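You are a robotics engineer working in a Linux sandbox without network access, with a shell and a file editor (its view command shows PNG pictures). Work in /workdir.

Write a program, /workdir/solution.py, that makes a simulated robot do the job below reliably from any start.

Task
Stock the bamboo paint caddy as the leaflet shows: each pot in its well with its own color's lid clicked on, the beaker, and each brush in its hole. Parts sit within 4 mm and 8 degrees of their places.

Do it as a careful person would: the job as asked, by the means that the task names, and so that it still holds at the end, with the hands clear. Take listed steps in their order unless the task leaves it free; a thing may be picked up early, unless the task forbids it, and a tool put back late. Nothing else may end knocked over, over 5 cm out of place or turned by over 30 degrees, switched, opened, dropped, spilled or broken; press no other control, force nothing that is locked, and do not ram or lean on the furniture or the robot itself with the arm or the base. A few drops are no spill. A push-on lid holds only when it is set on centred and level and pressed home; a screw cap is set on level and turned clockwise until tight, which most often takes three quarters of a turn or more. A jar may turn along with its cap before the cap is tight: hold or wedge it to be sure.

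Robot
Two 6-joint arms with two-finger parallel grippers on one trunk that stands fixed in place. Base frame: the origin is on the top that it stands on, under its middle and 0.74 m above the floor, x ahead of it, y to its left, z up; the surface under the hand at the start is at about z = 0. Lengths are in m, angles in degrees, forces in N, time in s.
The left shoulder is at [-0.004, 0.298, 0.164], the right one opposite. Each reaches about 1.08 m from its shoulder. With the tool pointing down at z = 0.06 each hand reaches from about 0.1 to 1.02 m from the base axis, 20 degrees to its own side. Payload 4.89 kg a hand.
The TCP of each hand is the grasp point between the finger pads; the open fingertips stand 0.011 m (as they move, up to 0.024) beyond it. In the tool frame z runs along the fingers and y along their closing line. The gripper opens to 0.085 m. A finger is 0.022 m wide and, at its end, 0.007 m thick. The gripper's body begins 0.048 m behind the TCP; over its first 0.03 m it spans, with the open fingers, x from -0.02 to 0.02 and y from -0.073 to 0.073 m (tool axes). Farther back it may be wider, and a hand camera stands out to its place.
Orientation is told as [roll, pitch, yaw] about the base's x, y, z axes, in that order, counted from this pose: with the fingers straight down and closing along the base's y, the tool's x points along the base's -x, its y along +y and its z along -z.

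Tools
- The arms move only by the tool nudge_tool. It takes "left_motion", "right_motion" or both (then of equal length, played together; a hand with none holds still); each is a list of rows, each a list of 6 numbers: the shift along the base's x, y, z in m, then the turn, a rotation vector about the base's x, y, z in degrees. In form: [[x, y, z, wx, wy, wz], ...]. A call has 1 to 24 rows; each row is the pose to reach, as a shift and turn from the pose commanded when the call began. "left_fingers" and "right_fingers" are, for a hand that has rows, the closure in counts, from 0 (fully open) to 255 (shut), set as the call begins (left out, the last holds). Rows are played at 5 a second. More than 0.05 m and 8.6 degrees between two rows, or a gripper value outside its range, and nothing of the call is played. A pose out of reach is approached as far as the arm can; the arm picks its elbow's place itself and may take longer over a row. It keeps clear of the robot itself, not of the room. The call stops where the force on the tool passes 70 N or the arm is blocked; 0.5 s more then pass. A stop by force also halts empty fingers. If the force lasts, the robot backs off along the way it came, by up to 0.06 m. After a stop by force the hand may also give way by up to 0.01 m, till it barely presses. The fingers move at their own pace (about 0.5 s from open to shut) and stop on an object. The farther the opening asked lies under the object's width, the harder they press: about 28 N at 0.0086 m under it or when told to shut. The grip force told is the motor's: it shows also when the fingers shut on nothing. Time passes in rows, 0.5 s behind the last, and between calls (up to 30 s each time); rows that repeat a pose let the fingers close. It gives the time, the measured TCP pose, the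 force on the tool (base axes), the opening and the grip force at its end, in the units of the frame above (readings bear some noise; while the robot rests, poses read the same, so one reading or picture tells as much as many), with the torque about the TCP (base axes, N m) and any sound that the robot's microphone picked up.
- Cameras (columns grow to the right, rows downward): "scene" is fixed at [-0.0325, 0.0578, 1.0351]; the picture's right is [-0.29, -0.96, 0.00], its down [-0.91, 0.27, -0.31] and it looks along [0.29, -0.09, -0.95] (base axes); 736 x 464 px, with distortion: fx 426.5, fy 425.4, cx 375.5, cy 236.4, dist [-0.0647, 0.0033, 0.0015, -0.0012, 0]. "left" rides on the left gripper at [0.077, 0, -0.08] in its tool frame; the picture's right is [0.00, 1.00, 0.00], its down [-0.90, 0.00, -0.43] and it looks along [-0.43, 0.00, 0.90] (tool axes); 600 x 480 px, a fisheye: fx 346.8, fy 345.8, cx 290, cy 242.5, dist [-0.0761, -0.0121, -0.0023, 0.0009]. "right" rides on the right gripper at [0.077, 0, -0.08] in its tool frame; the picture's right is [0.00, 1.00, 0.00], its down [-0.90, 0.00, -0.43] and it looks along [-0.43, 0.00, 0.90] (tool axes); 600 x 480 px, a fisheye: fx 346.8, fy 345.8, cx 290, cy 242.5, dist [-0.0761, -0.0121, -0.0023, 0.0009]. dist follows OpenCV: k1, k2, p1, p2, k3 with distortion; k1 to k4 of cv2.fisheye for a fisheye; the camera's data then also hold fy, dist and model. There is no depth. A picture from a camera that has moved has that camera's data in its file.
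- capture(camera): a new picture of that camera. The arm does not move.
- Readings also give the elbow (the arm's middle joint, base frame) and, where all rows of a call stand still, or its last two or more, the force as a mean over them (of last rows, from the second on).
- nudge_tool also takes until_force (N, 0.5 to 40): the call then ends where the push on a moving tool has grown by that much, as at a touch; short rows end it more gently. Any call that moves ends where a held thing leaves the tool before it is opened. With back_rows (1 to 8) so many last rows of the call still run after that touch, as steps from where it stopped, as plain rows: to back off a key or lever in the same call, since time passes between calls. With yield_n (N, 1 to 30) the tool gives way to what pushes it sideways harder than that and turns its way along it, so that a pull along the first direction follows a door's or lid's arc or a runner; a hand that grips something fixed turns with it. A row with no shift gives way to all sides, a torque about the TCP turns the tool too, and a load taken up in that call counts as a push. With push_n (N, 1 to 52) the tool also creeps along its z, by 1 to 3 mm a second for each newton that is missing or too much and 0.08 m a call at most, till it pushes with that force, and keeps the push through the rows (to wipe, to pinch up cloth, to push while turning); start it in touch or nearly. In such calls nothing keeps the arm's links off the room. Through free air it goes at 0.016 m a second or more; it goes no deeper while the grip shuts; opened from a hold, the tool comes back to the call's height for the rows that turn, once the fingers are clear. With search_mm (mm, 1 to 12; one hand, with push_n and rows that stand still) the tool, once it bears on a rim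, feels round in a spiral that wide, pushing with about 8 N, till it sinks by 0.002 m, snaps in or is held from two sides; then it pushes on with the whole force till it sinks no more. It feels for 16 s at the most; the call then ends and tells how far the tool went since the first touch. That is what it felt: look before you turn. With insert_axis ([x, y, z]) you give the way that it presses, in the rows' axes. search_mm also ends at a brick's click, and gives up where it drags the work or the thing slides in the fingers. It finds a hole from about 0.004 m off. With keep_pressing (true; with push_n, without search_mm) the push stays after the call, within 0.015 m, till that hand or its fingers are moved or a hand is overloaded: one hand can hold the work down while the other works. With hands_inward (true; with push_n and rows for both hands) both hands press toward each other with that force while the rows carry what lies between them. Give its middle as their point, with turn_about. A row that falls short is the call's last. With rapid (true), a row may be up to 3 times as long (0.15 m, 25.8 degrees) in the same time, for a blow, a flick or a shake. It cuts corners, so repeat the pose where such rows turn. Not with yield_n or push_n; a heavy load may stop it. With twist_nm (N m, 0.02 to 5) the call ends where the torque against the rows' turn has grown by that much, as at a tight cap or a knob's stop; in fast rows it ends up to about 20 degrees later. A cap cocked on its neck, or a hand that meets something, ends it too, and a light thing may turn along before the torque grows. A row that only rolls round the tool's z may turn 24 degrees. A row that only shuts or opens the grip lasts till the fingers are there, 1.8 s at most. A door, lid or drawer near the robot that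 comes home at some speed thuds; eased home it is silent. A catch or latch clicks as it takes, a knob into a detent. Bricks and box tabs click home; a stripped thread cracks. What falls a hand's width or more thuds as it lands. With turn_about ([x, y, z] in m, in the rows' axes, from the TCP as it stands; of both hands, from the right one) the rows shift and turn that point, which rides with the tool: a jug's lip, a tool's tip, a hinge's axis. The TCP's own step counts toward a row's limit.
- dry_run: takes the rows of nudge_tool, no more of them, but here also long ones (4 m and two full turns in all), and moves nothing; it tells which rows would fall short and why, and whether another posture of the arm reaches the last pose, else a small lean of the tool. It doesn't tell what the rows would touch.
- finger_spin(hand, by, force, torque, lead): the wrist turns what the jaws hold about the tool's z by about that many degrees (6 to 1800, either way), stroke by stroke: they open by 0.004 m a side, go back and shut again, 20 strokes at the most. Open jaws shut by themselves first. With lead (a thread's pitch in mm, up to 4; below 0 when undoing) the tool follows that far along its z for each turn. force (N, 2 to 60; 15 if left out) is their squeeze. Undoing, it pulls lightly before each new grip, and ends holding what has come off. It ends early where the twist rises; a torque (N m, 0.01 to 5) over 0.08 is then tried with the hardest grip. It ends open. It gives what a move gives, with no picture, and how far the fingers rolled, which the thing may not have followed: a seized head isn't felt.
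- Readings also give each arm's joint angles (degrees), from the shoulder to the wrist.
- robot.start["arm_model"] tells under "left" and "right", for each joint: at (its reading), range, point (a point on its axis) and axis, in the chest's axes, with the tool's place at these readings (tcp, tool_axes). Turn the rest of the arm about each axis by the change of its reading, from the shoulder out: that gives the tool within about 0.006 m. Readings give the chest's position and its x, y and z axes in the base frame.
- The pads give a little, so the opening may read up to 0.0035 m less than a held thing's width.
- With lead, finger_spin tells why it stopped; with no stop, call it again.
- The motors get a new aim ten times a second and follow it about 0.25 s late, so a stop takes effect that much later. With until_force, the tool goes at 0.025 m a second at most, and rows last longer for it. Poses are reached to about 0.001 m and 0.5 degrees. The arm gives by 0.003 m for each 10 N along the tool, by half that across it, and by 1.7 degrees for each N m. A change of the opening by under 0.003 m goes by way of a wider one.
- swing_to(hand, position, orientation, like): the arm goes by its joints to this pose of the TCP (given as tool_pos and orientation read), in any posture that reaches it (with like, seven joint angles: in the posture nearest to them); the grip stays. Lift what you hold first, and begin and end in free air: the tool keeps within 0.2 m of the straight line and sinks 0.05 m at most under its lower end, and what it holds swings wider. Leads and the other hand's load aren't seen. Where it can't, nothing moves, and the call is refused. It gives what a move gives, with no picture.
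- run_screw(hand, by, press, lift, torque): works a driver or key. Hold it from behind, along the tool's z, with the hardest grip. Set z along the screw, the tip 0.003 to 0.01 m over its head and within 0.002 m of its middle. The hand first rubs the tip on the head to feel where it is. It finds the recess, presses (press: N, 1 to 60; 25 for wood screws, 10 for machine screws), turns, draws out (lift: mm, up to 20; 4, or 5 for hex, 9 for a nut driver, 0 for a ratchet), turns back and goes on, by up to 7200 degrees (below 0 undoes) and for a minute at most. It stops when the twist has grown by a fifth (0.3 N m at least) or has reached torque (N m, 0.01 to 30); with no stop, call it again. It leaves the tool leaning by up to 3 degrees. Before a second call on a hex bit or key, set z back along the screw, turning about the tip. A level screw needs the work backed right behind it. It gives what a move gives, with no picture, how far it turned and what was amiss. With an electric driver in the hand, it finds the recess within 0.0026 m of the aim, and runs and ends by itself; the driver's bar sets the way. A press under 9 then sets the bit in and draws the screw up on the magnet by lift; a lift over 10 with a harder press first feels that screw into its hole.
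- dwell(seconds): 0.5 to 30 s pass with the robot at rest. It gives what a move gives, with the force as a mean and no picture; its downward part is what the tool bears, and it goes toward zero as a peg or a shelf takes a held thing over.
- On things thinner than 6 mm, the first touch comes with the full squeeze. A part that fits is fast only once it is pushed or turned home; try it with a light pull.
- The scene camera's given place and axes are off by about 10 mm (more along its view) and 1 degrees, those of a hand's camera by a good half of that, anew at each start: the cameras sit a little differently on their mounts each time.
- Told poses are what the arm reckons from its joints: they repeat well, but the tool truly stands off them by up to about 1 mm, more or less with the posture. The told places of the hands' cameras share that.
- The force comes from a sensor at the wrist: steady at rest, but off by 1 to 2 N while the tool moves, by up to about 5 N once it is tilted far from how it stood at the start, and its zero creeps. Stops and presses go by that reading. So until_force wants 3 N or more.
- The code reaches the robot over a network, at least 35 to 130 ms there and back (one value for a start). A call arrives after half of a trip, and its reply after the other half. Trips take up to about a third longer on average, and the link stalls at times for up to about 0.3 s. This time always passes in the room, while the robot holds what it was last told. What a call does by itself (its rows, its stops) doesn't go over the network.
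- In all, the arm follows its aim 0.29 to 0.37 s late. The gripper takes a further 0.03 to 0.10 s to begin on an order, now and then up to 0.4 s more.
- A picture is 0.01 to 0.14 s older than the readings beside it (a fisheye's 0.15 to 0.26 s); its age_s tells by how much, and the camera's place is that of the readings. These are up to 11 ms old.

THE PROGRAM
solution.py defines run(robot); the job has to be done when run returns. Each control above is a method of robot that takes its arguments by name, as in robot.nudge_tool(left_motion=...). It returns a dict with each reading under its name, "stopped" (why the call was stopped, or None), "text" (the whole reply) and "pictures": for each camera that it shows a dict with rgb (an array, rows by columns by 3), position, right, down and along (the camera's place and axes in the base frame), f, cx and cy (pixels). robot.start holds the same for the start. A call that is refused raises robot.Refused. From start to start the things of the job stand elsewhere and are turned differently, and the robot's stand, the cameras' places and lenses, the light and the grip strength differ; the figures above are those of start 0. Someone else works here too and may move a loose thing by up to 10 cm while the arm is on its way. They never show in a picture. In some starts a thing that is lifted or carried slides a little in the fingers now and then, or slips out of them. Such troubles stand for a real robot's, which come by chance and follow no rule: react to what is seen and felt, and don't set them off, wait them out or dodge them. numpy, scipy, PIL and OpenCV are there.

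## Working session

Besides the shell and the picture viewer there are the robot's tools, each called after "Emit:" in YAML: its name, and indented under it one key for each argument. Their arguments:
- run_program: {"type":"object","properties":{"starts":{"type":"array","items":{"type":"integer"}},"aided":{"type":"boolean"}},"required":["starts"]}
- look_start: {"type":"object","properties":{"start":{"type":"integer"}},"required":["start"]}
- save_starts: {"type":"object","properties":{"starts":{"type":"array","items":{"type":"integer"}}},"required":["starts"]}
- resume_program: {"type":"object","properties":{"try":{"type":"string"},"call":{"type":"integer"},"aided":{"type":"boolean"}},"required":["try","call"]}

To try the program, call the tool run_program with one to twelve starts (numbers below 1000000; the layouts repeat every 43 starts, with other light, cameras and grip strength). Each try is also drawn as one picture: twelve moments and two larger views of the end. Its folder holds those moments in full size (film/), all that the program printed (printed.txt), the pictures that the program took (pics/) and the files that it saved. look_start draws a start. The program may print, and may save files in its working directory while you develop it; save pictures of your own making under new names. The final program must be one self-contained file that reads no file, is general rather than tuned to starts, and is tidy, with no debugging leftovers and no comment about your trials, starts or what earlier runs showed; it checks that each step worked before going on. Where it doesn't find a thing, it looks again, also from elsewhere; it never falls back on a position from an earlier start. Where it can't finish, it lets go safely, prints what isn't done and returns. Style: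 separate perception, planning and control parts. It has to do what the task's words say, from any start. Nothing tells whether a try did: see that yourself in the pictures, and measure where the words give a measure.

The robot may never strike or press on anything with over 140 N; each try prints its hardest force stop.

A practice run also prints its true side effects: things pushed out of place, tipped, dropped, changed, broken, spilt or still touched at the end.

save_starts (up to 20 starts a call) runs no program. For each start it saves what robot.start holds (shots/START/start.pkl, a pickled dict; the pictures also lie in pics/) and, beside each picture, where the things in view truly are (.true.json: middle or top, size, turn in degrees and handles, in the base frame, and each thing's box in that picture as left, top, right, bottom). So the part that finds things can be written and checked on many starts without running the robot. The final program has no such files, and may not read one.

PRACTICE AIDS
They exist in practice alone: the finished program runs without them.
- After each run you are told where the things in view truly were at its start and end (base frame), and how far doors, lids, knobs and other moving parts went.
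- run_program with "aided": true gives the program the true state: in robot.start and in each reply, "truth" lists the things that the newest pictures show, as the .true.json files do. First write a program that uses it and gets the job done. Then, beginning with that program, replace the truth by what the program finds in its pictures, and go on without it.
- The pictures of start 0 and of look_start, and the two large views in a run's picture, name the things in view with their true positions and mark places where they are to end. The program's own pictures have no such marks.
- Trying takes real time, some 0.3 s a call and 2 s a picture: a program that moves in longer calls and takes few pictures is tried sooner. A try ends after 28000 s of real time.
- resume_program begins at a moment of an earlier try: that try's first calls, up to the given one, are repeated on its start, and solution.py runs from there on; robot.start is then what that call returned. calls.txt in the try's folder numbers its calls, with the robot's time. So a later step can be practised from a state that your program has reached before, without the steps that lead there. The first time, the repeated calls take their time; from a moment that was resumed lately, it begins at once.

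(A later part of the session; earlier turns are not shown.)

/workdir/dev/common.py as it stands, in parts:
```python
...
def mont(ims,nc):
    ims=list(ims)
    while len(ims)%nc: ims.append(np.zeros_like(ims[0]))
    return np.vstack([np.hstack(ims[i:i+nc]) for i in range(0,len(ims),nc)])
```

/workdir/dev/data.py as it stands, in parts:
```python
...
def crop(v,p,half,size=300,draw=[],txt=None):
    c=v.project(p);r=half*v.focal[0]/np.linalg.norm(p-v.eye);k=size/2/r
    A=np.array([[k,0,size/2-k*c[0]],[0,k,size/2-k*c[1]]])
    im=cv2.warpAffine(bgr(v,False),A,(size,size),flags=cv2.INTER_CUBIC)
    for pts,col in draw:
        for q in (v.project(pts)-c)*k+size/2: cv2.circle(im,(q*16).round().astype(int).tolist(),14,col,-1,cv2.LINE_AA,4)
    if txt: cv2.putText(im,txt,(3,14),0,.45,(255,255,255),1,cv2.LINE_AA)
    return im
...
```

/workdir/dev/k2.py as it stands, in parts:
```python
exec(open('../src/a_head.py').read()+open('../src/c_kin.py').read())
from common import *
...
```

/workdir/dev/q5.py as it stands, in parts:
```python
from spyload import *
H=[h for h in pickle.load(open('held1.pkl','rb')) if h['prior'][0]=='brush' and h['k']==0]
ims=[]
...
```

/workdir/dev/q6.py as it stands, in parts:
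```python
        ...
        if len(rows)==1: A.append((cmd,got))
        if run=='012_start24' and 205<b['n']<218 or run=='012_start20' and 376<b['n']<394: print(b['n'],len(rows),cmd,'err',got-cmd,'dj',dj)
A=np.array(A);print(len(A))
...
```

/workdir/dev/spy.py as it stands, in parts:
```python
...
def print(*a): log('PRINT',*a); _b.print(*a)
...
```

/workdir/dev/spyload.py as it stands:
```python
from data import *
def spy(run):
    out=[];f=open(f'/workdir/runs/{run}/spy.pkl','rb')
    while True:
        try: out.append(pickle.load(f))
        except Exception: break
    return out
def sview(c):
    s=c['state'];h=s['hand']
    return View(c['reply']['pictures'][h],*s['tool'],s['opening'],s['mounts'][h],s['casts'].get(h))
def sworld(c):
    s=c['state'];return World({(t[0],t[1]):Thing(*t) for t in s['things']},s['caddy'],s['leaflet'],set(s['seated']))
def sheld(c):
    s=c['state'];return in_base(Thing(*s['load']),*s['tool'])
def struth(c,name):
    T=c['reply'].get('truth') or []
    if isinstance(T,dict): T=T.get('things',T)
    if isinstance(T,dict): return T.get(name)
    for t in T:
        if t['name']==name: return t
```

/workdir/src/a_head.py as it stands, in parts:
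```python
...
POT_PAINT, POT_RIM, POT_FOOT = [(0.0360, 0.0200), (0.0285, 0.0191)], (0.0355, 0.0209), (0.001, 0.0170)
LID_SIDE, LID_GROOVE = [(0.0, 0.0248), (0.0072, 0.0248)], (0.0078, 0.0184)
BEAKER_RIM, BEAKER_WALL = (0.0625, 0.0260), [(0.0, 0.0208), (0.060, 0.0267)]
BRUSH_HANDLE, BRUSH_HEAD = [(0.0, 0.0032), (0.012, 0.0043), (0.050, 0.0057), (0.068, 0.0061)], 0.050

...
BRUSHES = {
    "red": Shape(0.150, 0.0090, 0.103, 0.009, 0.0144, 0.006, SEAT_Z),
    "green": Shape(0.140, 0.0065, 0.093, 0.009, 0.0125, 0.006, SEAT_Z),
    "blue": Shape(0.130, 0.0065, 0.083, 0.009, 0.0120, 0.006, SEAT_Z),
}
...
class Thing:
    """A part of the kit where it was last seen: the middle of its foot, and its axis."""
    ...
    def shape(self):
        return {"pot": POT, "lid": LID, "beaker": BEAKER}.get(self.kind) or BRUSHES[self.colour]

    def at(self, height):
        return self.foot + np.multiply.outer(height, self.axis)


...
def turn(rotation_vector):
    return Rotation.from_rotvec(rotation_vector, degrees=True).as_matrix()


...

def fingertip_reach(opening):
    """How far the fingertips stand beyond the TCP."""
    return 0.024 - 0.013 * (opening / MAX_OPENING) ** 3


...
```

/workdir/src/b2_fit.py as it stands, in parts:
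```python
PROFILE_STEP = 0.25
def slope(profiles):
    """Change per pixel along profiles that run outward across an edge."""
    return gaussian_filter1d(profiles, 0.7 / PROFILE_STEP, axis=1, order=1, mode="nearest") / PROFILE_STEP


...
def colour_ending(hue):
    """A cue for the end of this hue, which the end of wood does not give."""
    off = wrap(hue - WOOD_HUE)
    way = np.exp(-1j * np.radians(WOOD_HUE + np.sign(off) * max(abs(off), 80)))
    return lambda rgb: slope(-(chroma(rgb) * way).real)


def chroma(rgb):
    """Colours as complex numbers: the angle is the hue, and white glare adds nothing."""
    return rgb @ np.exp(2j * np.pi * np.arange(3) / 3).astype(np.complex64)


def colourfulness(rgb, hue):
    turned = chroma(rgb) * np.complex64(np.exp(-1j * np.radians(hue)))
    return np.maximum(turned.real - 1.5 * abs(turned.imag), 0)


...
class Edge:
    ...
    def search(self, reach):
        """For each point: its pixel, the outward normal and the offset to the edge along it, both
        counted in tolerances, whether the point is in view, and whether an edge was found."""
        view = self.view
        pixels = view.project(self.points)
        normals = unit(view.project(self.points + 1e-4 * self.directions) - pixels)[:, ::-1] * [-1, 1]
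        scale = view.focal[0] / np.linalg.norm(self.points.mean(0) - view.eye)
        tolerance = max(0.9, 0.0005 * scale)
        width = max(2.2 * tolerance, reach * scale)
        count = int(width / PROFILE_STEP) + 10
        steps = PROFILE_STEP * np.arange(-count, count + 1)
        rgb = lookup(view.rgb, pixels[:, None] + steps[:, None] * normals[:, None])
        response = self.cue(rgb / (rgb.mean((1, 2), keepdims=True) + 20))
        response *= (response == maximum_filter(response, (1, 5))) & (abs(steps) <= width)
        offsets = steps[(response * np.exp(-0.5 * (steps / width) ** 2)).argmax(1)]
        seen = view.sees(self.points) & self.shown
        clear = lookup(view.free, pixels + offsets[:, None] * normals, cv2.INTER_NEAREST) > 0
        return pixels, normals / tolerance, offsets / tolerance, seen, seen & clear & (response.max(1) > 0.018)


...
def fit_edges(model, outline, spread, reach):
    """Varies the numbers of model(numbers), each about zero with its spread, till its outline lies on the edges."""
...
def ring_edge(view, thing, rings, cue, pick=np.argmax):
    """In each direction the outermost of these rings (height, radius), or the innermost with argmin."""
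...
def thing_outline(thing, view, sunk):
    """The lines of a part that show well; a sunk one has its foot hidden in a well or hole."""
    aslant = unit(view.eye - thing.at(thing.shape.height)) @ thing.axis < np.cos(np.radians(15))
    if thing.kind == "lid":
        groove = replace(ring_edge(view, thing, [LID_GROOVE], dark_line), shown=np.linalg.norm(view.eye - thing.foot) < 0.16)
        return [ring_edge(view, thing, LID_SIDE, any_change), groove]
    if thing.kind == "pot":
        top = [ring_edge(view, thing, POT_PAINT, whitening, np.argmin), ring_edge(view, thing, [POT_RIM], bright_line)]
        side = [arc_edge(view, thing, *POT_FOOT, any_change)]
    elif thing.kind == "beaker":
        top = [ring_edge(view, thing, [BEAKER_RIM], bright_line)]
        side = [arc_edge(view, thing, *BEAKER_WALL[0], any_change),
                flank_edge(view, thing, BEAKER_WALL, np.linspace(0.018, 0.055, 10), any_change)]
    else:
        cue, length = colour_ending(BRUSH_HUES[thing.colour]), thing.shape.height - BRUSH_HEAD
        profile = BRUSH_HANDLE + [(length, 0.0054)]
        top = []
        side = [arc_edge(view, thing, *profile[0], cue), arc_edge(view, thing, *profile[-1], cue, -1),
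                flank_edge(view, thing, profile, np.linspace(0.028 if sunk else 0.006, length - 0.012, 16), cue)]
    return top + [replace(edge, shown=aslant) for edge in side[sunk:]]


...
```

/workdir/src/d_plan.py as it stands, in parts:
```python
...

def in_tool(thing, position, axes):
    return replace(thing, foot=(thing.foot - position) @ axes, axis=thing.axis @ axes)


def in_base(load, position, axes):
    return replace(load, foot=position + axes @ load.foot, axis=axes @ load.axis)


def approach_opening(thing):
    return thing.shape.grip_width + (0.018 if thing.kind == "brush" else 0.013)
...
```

```bash
cd /workdir; cp -r src dev/src_012; python - <<'EOF'
import re
def sub(f,a,b,n=1):
    s=open('src/'+f).read();assert s.count(a)>=1,(f,a);open('src/'+f,'w').write(s.replace(a,b) if n==0 else s.replace(a,b,n))
sub('a_head.py','LID_SIDE, LID_GROOVE = [(0.0, 0.0248), (0.0072, 0.0248)], (0.0078, 0.0184)','LID_SIDE = [(0.0, 0.0249), (0.0073, 0.0251)]')
sub('b2_fit.py','''        groove = replace(ring_edge(view, thing, [LID_GROOVE], dark_line), shown=np.linalg.norm(view.eye - thing.foot) < 0.16)
        return [ring_edge(view, thing, LID_SIDE, any_change), groove]
''','''        return [ring_edge(view, thing, LID_SIDE, any_change)]
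''')
sub('b2_fit.py','''    return lambda rgb: slope(-(chroma(rgb) * way).real)
''','''
    def cue(rgb):
        just_inside = np.roll(colourfulness(rgb, hue), int(2.5 / PROFILE_STEP), axis=1)
        return slope(-(chroma(rgb) * way).real) * (just_inside > 0.03)

    return cue
''')
s=open('src/b2_fit.py').read().rstrip('\n')+'''


def fit_load(view, load, slide, swing):
    """Fits a held part, given in the tool's frame: it may slide and swing along the pads, but hardly across them."""
    pivot = load.shape.grip_height

    def moved(change):
        axis = turn([*change[3:], 0.0]) @ load.axis
        return replace(load, foot=load.at(pivot) + change[:3] - pivot * axis, axis=axis)

    return fit_edges(moved, lambda part: thing_outline(in_base(part, view.position, view.axes), view, False),
                     (0.6 * slide, 0.0006, slide, 0.6, swing), 1.5 * slide)


'''
open('src/b2_fit.py','w').write(s)
blk='''def in_tool(thing, position, axes):
    return replace(thing, foot=(thing.foot - position) @ axes, axis=thing.axis @ axes)


def in_base(load, position, axes):
    return replace(load, foot=position + axes @ load.foot, axis=axes @ load.axis)


'''
sub('d_plan.py',blk,'')
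sub('a_head.py','def fingertip_reach',blk+'def fingertip_reach')
EOF
cd dev; cat > q9.py <<'EOF'
from spyload import *
import sys
H=[h for h in pickle.load(open('held1.pkl','rb')) if h['k']<=int(sys.argv[2]) and (h['run'],h['n']) not in (('012_start20',388),('012_start20',390),('012_start24',1096),('012_start24',1098))]
for kind in sys.argv[1].split(','):
  V=[(sview(h),Thing(*h['prior'])) for h in H if h['prior'][0]==kind][::2 if kind in('pot','lid') else 1]
  for pert in ((0,0,0),(0,.003,0),(.002,0,0),(0,0,3),(0,-.006,8)):
    out=[]
    for slide,swing in ((.0005,.4),(.003,4),(.008,12)):
        D=[];S=[]
        for v,load in V:
            g=load.shape.grip_height;ax=turn([0,pert[2],0])@load.axis
            f=fit_load(v,replace(load,foot=load.at(g)+[pert[0],0,pert[1]]-g*ax,axis=ax),slide,swing);l=f.value
            D.append(np.r_[(l.foot-load.foot)*1e3,np.degrees(l.axis-load.axis)[0]]);S.append(f.support)
        D=np.array(D);print(kind,pert,slide,'med',np.median(D,0),'std',D.std(0),'sup',np.percentile(S,[0,10,50,100]))
EOF
OMP_NUM_THREADS=1 python q9.py brush,pot 1 > /tmp/o1 & OMP_NUM_THREADS=1 python q9.py lid,beaker 0 > /tmp/o2; wait; cat /tmp/o1 /tmp/o2
```

```text
brush (0, 0, 0) 0.0005 med [ 0.33  0.13 -0.15 -0.18] std [0.35 0.41 0.1  0.19] sup [0.44 0.53 0.86 0.99]
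brush (0, 0, 0) 0.003 med [ 0.85  0.09 -0.87 -0.18] std [1.64 0.37 0.4  1.  ] sup [0.48 0.55 0.89 0.98]
brush (0, 0, 0) 0.008 med [ 1.27  0.06 -3.25  0.4 ] std [1.88 0.45 1.79 1.53] sup [0.48 0.75 0.92 0.99]
brush (0, 0.003, 0) 0.0005 med [-0.25  0.17  2.95  0.15] std [0.37 0.39 0.08 0.19] sup [0.11 0.24 0.54 0.67]
brush (0, 0.003, 0) 0.003 med [ 0.52  0.12  0.17 -0.45] std [1.56 0.42 0.48 0.92] sup [0.45 0.55 0.88 0.99]
brush (0, 0.003, 0) 0.008 med [ 1.22  0.09 -2.84  0.28] std [2.08 0.46 1.69 1.47] sup [0.48 0.75 0.92 0.99]
brush (0.002, 0, 0) 0.0005 med [ 1.36  0.13 -0.13  0.35] std [0.53 0.42 0.15 0.27] sup [0.1  0.24 0.44 0.73]
brush (0.002, 0, 0) 0.003 med [ 1.36  0.06 -2.23  0.15] std [1.21 0.41 0.37 0.78] sup [0.48 0.55 0.91 0.99]
brush (0.002, 0, 0) 0.008 med [ 1.52  0.1  -3.74  0.54] std [1.83 0.45 1.83 1.61] sup [0.48 0.75 0.92 1.  ]
brush (0, 0, 3) 0.0005 med [ 4.64  0.03 -0.22 -2.92] std [0.37 0.45 0.19 0.08] sup [0.4  0.49 0.58 0.64]
brush (0, 0, 3) 0.003 med [ 1.02  0.07 -0.67 -0.38] std [1.28 0.4  0.45 0.94] sup [0.46 0.52 0.91 0.98]
brush (0, 0, 3) 0.008 med [ 1.31  0.11 -3.07  0.36] std [2.05 0.48 1.92 1.56] sup [0.48 0.75 0.91 0.99]
brush (0, -0.006, 8) 0.0005 med [12.88  0.21 -6.94 -7.91] std [1.14 0.5  0.41 0.05] sup [0.06 0.1  0.13 0.25]
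brush (0, -0.006, 8) 0.003 med [ 1.87  0.03 -2.32 -0.13] std [2.27 0.44 0.45 1.61] sup [0.32 0.52 0.89 0.99]
brush (0, -0.006, 8) 0.008 med [ 1.58  0.07 -3.79  0.55] std [1.77 0.46 1.82 1.55] sup [0.48 0.75 0.93 1.  ]
pot (0, 0, 0) 0.0005 med [-0.17  0.24  0.01  0.24] std [0.11 0.45 0.15 0.09] sup [0.65 0.81 0.87 0.95]
pot (0, 0, 0) 0.003 med [-0.4   0.23  0.14  0.55] std [0.28 0.45 0.27 0.22] sup [0.64 0.82 0.88 0.95]
pot (0, 0, 0) 0.008 med [-12.21   0.1    0.32  14.84] std [7.43 0.4  2.94 8.16] sup [0.3  0.35 0.49 0.96]
pot (0, 0.003, 0) 0.0005 med [-0.42 -0.02  2.14  0.07] std [0.36 0.51 0.74 0.16] sup [0.06 0.16 0.35 0.93]
pot (0, 0.003, 0) 0.003 med [-0.44  0.23  0.21  0.54] std [0.28 0.45 0.27 0.22] sup [0.65 0.82 0.88 0.95]
pot (0, 0.003, 0) 0.008 med [-0.5   0.1   0.17  0.63] std [5.72 0.43 2.16 6.79] sup [0.36 0.4  0.86 0.96]
pot (0.002, 0, 0) 0.0005 med [ 1.42  0.08 -1.1   0.01] std [0.26 0.44 0.48 0.1 ] sup [0.07 0.2  0.49 0.73]
pot (0.002, 0, 0) 0.003 med [-0.31  0.22  0.03  0.55] std [0.28 0.46 0.28 0.21] sup [0.65 0.82 0.88 0.97]
pot (0.002, 0, 0) 0.008 med [-0.48  0.18  0.15  0.6 ] std [4.59 0.44 1.91 5.39] sup [0.28 0.46 0.87 0.96]
pot (0, 0, 3) 0.0005 med [ 1.43  0.22 -0.55 -2.72] std [0.21 0.4  0.37 0.1 ] sup [0.26 0.31 0.38 0.75]
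pot (0, 0, 3) 0.003 med [-0.37  0.23  0.12  0.52] std [0.28 0.45 0.27 0.21] sup [0.64 0.83 0.88 0.95]
pot (0, 0, 3) 0.008 med [-0.61  0.1   0.2   0.74] std [6.81 0.4  3.12 7.48] sup [0.3  0.38 0.83 0.95]
pot (0, -0.006, 8) 0.0005 med [ 4.46  0.04 -6.62 -7.83] std [0.17 0.34 0.4  0.1 ] sup [0.16 0.29 0.4  0.54]
pot (0, -0.006, 8) 0.003 med [ 0.08  0.21 -0.14  0.18] std [1.37 0.42 1.79 4.21] sup [0.38 0.58 0.82 0.98]
pot (0, -0.006, 8) 0.008 med [-13.23   0.06   0.64  15.71] std [6.33 0.36 3.36 6.65] sup [0.26 0.34 0.42 0.94]
lid (0, 0, 0) 0.0005 med [-0.    0.28 -0.06  0.06] std [0.11 0.33 0.19 0.05] sup [0.87 0.93 1.   1.  ]
lid (0, 0, 0) 0.003 med [-0.12  0.25  0.05  0.34] std [0.23 0.32 0.61 0.93] sup [0.7  0.93 0.98 1.  ]
lid (0, 0, 0) 0.008 med [-0.19  0.27  0.13  0.47] std [0.32 0.32 0.73 0.92] sup [0.7  0.93 0.98 1.  ]
lid (0, 0.003, 0) 0.0005 med [ 0.06 -0.14  3.23 -0.04] std [0.18 0.27 0.38 0.05] sup [0.1  0.17 0.31 0.52]
lid (0, 0.003, 0) 0.003 med [-0.39  0.27  0.35  0.74] std [0.24 0.33 0.79 1.26] sup [0.7  0.93 0.98 1.  ]
lid (0, 0.003, 0) 0.008 med [-0.23  0.27  0.25  0.59] std [0.33 0.32 1.   1.2 ] sup [0.64 0.93 0.98 1.  ]
lid (0.002, 0, 0) 0.0005 med [ 1.8  -0.04 -0.35  0.07] std [0.14 0.33 0.37 0.07] sup [0.   0.17 0.35 0.71]
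lid (0.002, 0, 0) 0.003 med [ 0.21  0.24 -0.38 -0.21] std [0.22 0.3  0.61 0.97] sup [0.7  0.9  0.97 1.  ]
lid (0.002, 0, 0) 0.008 med [-0.1   0.27  0.07  0.34] std [0.32 0.32 0.74 0.92] sup [0.66 0.93 0.97 1.  ]
lid (0, 0, 3) 0.0005 med [ 0.31  0.21 -0.08 -2.82] std [0.08 0.24 0.17 0.04] sup [0.52 0.54 0.62 0.93]
lid (0, 0, 3) 0.003 med [ 0.05  0.25 -0.23 -0.08] std [0.23 0.32 0.61 0.96] sup [0.7  0.93 0.97 1.  ]
lid (0, 0, 3) 0.008 med [-0.11  0.26  0.05  0.38] std [0.31 0.32 0.73 0.89] sup [0.64 0.93 0.97 1.  ]
lid (0, -0.006, 8) 0.0005 med [ 0.52 -0.1  -6.16 -7.98] std [0.16 0.26 0.3  0.1 ] sup [0.14 0.29 0.45 0.61]
lid (0, -0.006, 8) 0.003 med [  0.25   0.07  -3.96 -11.24] std [0.62 0.28 1.47 4.64] sup [0.52 0.55 0.68 1.  ]
lid (0, -0.006, 8) 0.008 med [ 0.03  0.26 -0.16  0.14] std [0.84 0.32 2.54 3.55] sup [0.68 0.87 0.97 1.  ]
beaker (0, 0, 0) 0.0005 med [-0.26  0.09 -0.33  0.23] std [0.14 0.32 0.18 0.13] sup [0.87 0.91 0.96 0.99]
beaker (0, 0, 0) 0.003 med [-0.14  0.09 -1.02  0.42] std [0.3  0.31 0.53 0.18] sup [0.94 0.95 0.97 0.99]
beaker (0, 0, 0) 0.008 med [-0.1   0.08 -1.09  0.4 ] std [0.33 0.31 0.55 0.18] sup [0.95 0.95 0.98 0.99]
beaker (0, 0.003, 0) 0.0005 med [-0.63  0.11  2.73  0.35] std [0.23 0.31 0.11 0.17] sup [0.37 0.41 0.49 0.65]
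beaker (0, 0.003, 0) 0.003 med [-0.14  0.08 -0.97  0.39] std [0.31 0.31 0.53 0.16] sup [0.94 0.95 0.98 0.99]
beaker (0, 0.003, 0) 0.008 med [-0.1   0.09 -1.08  0.44] std [0.31 0.31 0.55 0.18] sup [0.95 0.95 0.98 1.  ]
beaker (0.002, 0, 0) 0.0005 med [ 1.86 -0.2  -0.32  0.05] std [0.4  0.74 0.36 0.16] sup [0.23 0.26 0.42 0.92]
beaker (0.002, 0, 0) 0.003 med [-0.07  0.08 -1.13  0.43] std [0.29 0.31 0.52 0.18] sup [0.95 0.95 0.98 1.  ]
beaker (0.002, 0, 0) 0.008 med [-0.07  0.09 -1.13  0.44] std [0.3  0.32 0.54 0.19] sup [0.95 0.95 0.98 1.  ]
beaker (0, 0, 3) 0.0005 med [ 2.42  0.05 -0.62 -2.78] std [0.24 0.34 0.51 0.09] sup [0.29 0.38 0.46 0.56]
beaker (0, 0, 3) 0.003 med [-0.11  0.09 -1.    0.38] std [0.3  0.32 0.52 0.18] sup [0.95 0.95 0.98 0.99]
beaker (0, 0, 3) 0.008 med [-0.09  0.08 -1.09  0.44] std [0.31 0.31 0.55 0.18] sup [0.95 0.95 0.98 1.  ]
beaker (0, -0.006, 8) 0.0005 med [ 7.72  0.11 -6.41 -7.93] std [0.15 0.51 0.49 0.09] sup [0.08 0.2  0.28 0.35]
beaker (0, -0.006, 8) 0.003 med [ 0.19 -0.02 -1.15  0.24] std [0.73 0.43 2.1  2.21] sup [0.55 0.58 0.85 0.99]
beaker (0, -0.006, 8) 0.008 med [-0.09  0.08 -1.16  0.42] std [0.33 0.31 0.57 0.18] sup [0.95 0.96 0.97 0.99]
```

```bash
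cd /workdir/dev; cat > q10.py <<'EOF'
from spyload import *
A=pickle.load(open('held1.pkl','rb'))
for kind in ('pot','lid','beaker','brush'):
    D=[]
    for h in A:
        if h['k']<=1 and h['prior'][0]==kind and h['truth'] and h['n']<1090:
            p,R=h['state']['tool'];l=Thing(*h['prior']);D.append(((np.array(h['truth']['centre'])-p)@R-l.at(l.shape.height/2))*1e3)
    print(kind,len(D),np.mean(D,0),np.std(D,0))
H=[h for h in A if h['k']==0 and h['prior'][0]=='brush' and h['n']<1090]
for col in BRUSHES:
    O=[[],[],[]]
    for h in H:
        if h['prior'][1]!=col: continue
        v=sview(h)
        for i,e in enumerate(thing_outline(sheld(h),v,False)):
            px,n,o,seen,found=e.search(.002);O[i].append(np.where(found,o/np.linalg.norm(n[0]),np.nan))
    for o in O: print(col,np.nanmedian(o,0),'found %.2f'%np.isfinite(o).mean(),'std of mean %.2f'%np.nanstd(np.nanmedian(o,1)))
EOF
OMP_NUM_THREADS=1 python q10.py 2>/dev/null
```

```text
pot 180 [0.05 0.05 0.11] [0.48 0.52 0.36]
lid 104 [-0.07  0.    0.03] [0.36 0.51 0.54]
beaker 18 [-0.45 -0.09 -0.04] [0.36 0.43 0.38]
brush 50 [-0.27  0.05 -0.01] [0.6  0.53 0.31]
red [1.25 0.75 0.75 0.5  0.5  0.25 0.25 0.5  0.5  0.75 0.75] found 1.00 std of mean 0.36
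red [-0.5  -0.25 -0.25 -0.25  0.25  0.25  0.5   0.75  0.75  0.75  1.25] found 0.97 std of mean 0.26
red [ 2.75  2.    1.75  1.5   1.5   1.25  1.25  1.25  1.    1.25  1.25  1.75  1.    1.    1.25 -2.25  1.5   0.75  0.   -0.25 -0.25 -0.25 -0.5  -0.5  -0.75 -0.5  -0.5  -0.5  -0.62 -0.62 -0.62   nan] found 0.85 std of mean 0.44
green [0.   0.   0.   0.   0.25 0.5  0.5  0.5  0.75 0.75 1.  ] found 0.56 std of mean 0.30
green [-0.75 -0.75  0.25  0.25  0.25  0.5   0.75  1.    0.88  0.62  1.25] found 0.75 std of mean 0.52
green [ 1.5   1.5   1.5   1.25  1.    1.    0.75  0.75  0.5   0.5   0.5   0.5  -0.25   nan   nan   nan  1.25  1.25  0.5   0.25 -0.25  0.    0.   -0.5  -0.25 -0.25 -0.25  0.25  0.62   nan   nan   nan] found 0.74 std of mean 0.58
blue [0.75 0.75 0.5  0.75 0.75 0.75 0.75 1.   1.25 1.5  1.75] found 1.00 std of mean 0.39
blue [-0.75  0.25  0.    0.25  0.25  0.5   0.75  1.25  1.25  1.5   2.  ] found 0.88 std of mean 0.27
blue [ 1.5   1.    1.25  1.    0.75  0.75  0.75  0.75  0.75  0.75  0.75  1.    1.     nan   nan   nan  3.    2.    1.75  1.5   1.    0.75  0.75  0.5   0.25  0.25  0.   -0.5   0.25   nan   nan   nan] found 0.74 std of mean 0.17
```

```bash
cd /workdir; cat > dev/ed.py <<'EOF'
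def sub(f,a,b,n=1):
    p='/workdir/src/'+f;s=open(p).read();assert s.count(a)>=1,(f,a);open(p,'w').write(s.replace(a,b) if n==0 else s.replace(a,b,n))
def between(f,a,b,new):
    """replace from the start of a up to (not including) b"""
    p='/workdir/src/'+f;s=open(p).read();i=s.index(a);j=s.index(b,i+1) if b else len(s);open(p,'w').write(s[:i]+new+s[j:])
EOF
cd dev; python - <<'EOF'
from ed import *
sub('a_head.py','BRUSH_HANDLE, BRUSH_HEAD = [(0.0, 0.0032), (0.012, 0.0043), (0.050, 0.0057), (0.068, 0.0061)], 0.050','BRUSH_HANDLE, BRUSH_HEAD = [(0.0, 0.0035), (0.004, 0.0044), (0.012, 0.0049), (0.068, 0.0062)], 0.0497')
sub('b2_fit.py','int(2.5 / PROFILE_STEP), axis=1)','int(3.5 / PROFILE_STEP), axis=1)')
sub('b2_fit.py','just_inside > 0.03','just_inside > 0.01')
sub('b2_fit.py','count = int(width / PROFILE_STEP) + 10','count = int(width / PROFILE_STEP) + 14')
EOF
OMP_NUM_THREADS=1 python q10.py 2>/dev/null | tail -9 | cut -c1-100,200-; OMP_NUM_THREADS=1 python q9.py brush 1
```

```text
red [ 0.75  0.25  0.25  0.    0.   -0.25 -0.25  0.    0.    0.25  0.25] found 1.00 std of mean 0.36
red [-0.75 -0.75 -0.75 -0.75 -0.5  -0.25  0.    0.25  0.25  0.5   1.  ] found 0.97 std of mean 0.26
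red [ 1.5   0.75  0.75  0.5   0.75  0.75  0.75  0.75  1.    1.    1.    1.5   0.75  1.    1.5  -2.38ound 0.85 std of mean 0.30
green [ 0.62 -0.    0.12  0.   -0.25 -0.25 -0.38 -0.5  -0.12  0.    0.25] found 0.80 std of mean 1.5
green [  nan -0.75 -0.25 -0.25 -0.25 -0.25  0.    0.5   0.5   0.12  0.75] found 0.74 std of mean 0.4
green [ 0.25  0.75  0.5   0.25  0.    0.25  0.    0.    0.25  0.25  0.25  0.13 -0.25   nan   nan   n found 0.73 std of mean 0.60
blue [0.5  0.5  0.5  0.25 0.25 0.25 0.25 0.5  0.5  1.   1.  ] found 0.99 std of mean 0.47
blue [ 0.25 -0.25 -0.5  -0.25 -0.25  0.    0.25  0.75  0.75  1.    2.25] found 0.86 std of mean 0.21
blue [ 0.25 -0.25  0.25  0.   -0.25  0.    0.    0.25  0.25  0.5   0.5   0.75  0.75   nan   nan   nafound 0.74 std of mean 0.22
brush (0, 0, 0) 0.0005 med [ 0.05  0.16  0.01 -0.  ] std [0.32 0.41 0.09 0.18] sup [0.46 0.55 0.93 1.  ]
brush (0, 0, 0) 0.003 med [-0.11  0.12 -0.02  0.  ] std [1.32 0.41 0.5  0.94] sup [0.48 0.79 0.96 1.  ]
brush (0, 0, 0) 0.008 med [-0.22  0.1  -0.3   0.05] std [1.37 0.42 2.13 1.62] sup [0.46 0.82 0.96 1.  ]
brush (0, 0.003, 0) 0.0005 med [-0.61  0.19  2.9   0.32] std [0.38 0.41 0.09 0.2 ] sup [0.14 0.26 0.62 0.69]
brush (0, 0.003, 0) 0.003 med [-0.41  0.14  0.89 -0.23] std [1.16 0.41 0.49 0.85] sup [0.48 0.71 0.96 1.  ]
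brush (0, 0.003, 0) 0.008 med [-0.35  0.12  0.04 -0.06] std [1.42 0.41 2.11 1.64] sup [0.5  0.82 0.95 1.  ]
brush (0.002, 0, 0) 0.0005 med [ 0.83  0.1  -0.23  0.52] std [0.58 0.42 0.25 0.28] sup [0.09 0.2  0.6  1.  ]
brush (0.002, 0, 0) 0.003 med [ 0.41  0.08 -1.26  0.28] std [1.35 0.42 0.54 1.01] sup [0.47 0.77 0.95 1.  ]
brush (0.002, 0, 0) 0.008 med [ 0.02  0.11 -0.85  0.18] std [1.42 0.42 2.25 1.73] sup [0.49 0.84 0.96 1.  ]
brush (0, 0, 3) 0.0005 med [ 4.75  0.19 -0.05 -2.89] std [0.47 0.55 0.17 0.09] sup [0.38 0.42 0.52 0.7 ]
brush (0, 0, 3) 0.003 med [-0.05  0.14  0.11 -0.05] std [1.08 0.41 0.49 0.8 ] sup [0.46 0.63 0.96 1.  ]
brush (0, 0, 3) 0.008 med [-0.24  0.12 -0.28  0.03] std [1.38 0.42 2.15 1.62] sup [0.49 0.82 0.96 1.  ]
brush (0, -0.006, 8) 0.0005 med [12.89  0.28 -6.94 -7.95] std [1.13 0.62 0.41 0.04] sup [0.05 0.09 0.11 0.17]
brush (0, -0.006, 8) 0.003 med [ 0.63  0.08 -1.51  0.25] std [1.29 0.43 0.47 0.93] sup [0.38 0.64 0.96 1.  ]
brush (0, -0.006, 8) 0.008 med [ 0.04  0.1  -1.02  0.18] std [1.4  0.42 2.23 1.72] sup [0.48 0.81 0.96 1.  ]
```

```bash
cd /workdir/dev; cat > q11.py <<'EOF'
from spyload import *
H=[h for h in pickle.load(open('held1.pkl','rb')) if h['prior'][0]=='brush' and h['k']==0 and h['n']!=1096]
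R=[]
for h in H:
    v=sview(h);l=Thing(*h['prior']);a,b=fit_load(v,l,.0005,.4),fit_load(v,l,.003,4)
    R.append((a.support,b.support,(b.value.foot-l.foot)[0]*1e3,h,v,l))
R.sort(key=lambda r:r[0]);ims=[]
for a,b,d,h,v,l in R[:6]:
    t=in_base(l,v.position,v.axes);dr=[]
    for e in thing_outline(t,v,False):
        px,n,o,seen,found=e.search(0);ok=found&(abs(o)<1)
        dr+=[(e.points[ok],(0,255,0)),(e.points[~ok&seen],(0,0,255))]
    dr=[x for x in dr if len(x[0])]
    ims.append(np.vstack([crop(v,t.at(.005),.012,260,dr,'%s %.2f %.2f %.1f'%(h['run'][9:],a,b,d)),crop(v,t.at(.085),.012,260,dr)]))
cv2.imwrite('/tmp/a.png',mont(ims,6));print(np.array([r[:3] for r in R]).T)
EOF
OMP_NUM_THREADS=1 python q11.py
```

```text
[[ 0.56  0.59  0.59  0.61  0.78  0.89  0.92  0.93  0.93  0.94  0.95  0.95  0.95  0.96  0.96  0.96  0.96  0.96  0.97  0.98  0.99  0.99  0.99  1.    1.    1.  ]
 [ 0.91  1.    0.79  0.85  0.8   0.86  0.94  0.96  0.97  0.97  0.95  0.95  0.97  0.97  0.97  0.96  0.96  0.96  0.92  0.98  0.99  0.99  0.98  0.97  1.    1.  ]
 [-1.77 -1.28 -3.32 -1.53  1.58  1.23  0.09 -0.05  0.74  0.5   0.18 -0.14  0.09  0.12 -0.07  0.15 -0.28 -0.5   0.16  0.87 -0.18  0.34 -0.16 -0.33 -0.28  0.31]]
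```

View /tmp/a.png

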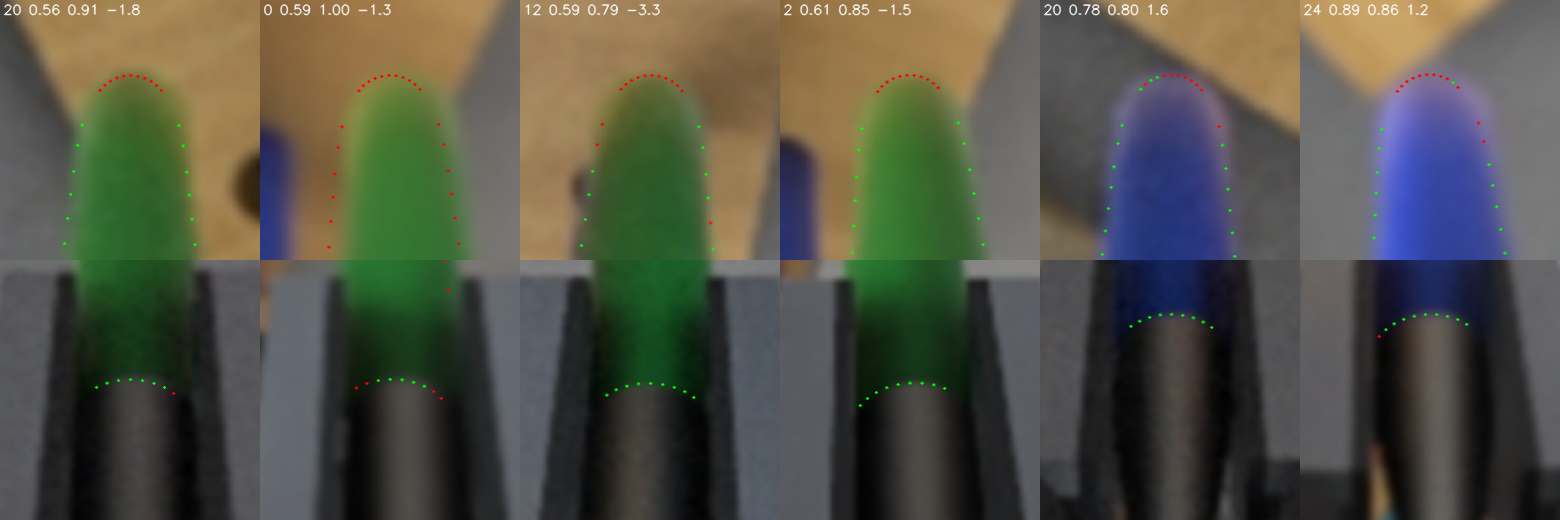

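```bash
cd /workdir/dev; python - <<'EOF'
from ed import *
between('b2_fit.py','        just_inside = ','\n    return cue','''        strength = (chroma(rgb) * way).real
        just_inside = np.roll(strength, int(3.5 / PROFILE_STEP), axis=1)
        return slope(-strength) * (just_inside > 0)
''')
EOF
OMP_NUM_THREADS=1 python q11.py;  OMP_NUM_THREADS=1 python q9.py brush 1 | head -3
```

```text
[[ 0.79  0.82  0.92  0.93  0.95  0.95  0.95  0.95  0.96  0.96  0.96  0.96  0.97  0.97  0.98  0.99  0.99  0.99  0.99  0.99  0.99  1.    1.    1.    1.    1.  ]
 [ 0.76  0.82  0.94  0.97  0.99  1.    0.95  0.95  0.97  0.97  0.96  0.96  0.92  0.97  0.98  0.99  0.98  0.99  0.99  1.    0.98  1.    0.97  1.    1.    1.  ]
 [ 1.58  1.16  0.09  0.74  0.08 -0.04  0.18 -0.14  0.12 -0.07  0.15 -0.28  0.16  0.5   0.87 -0.   -0.29 -0.18  0.34  0.06 -0.16  0.04 -0.33 -0.46 -0.08  0.31]]
brush (0, 0, 0) 0.0005 med [ 0.11  0.14  0.01 -0.07] std [0.29 0.4  0.1  0.16] sup [0.71 0.82 0.96 1.  ]
brush (0, 0, 0) 0.003 med [ 0.12  0.16  0.17 -0.12] std [0.7  0.4  0.51 0.61] sup [0.65 0.83 0.97 1.  ]
brush (0, 0, 0) 0.008 med [ 0.01  0.16  0.25 -0.2 ] std [0.67 0.4  1.66 0.84] sup [0.66 0.86 0.97 1.  ]
```

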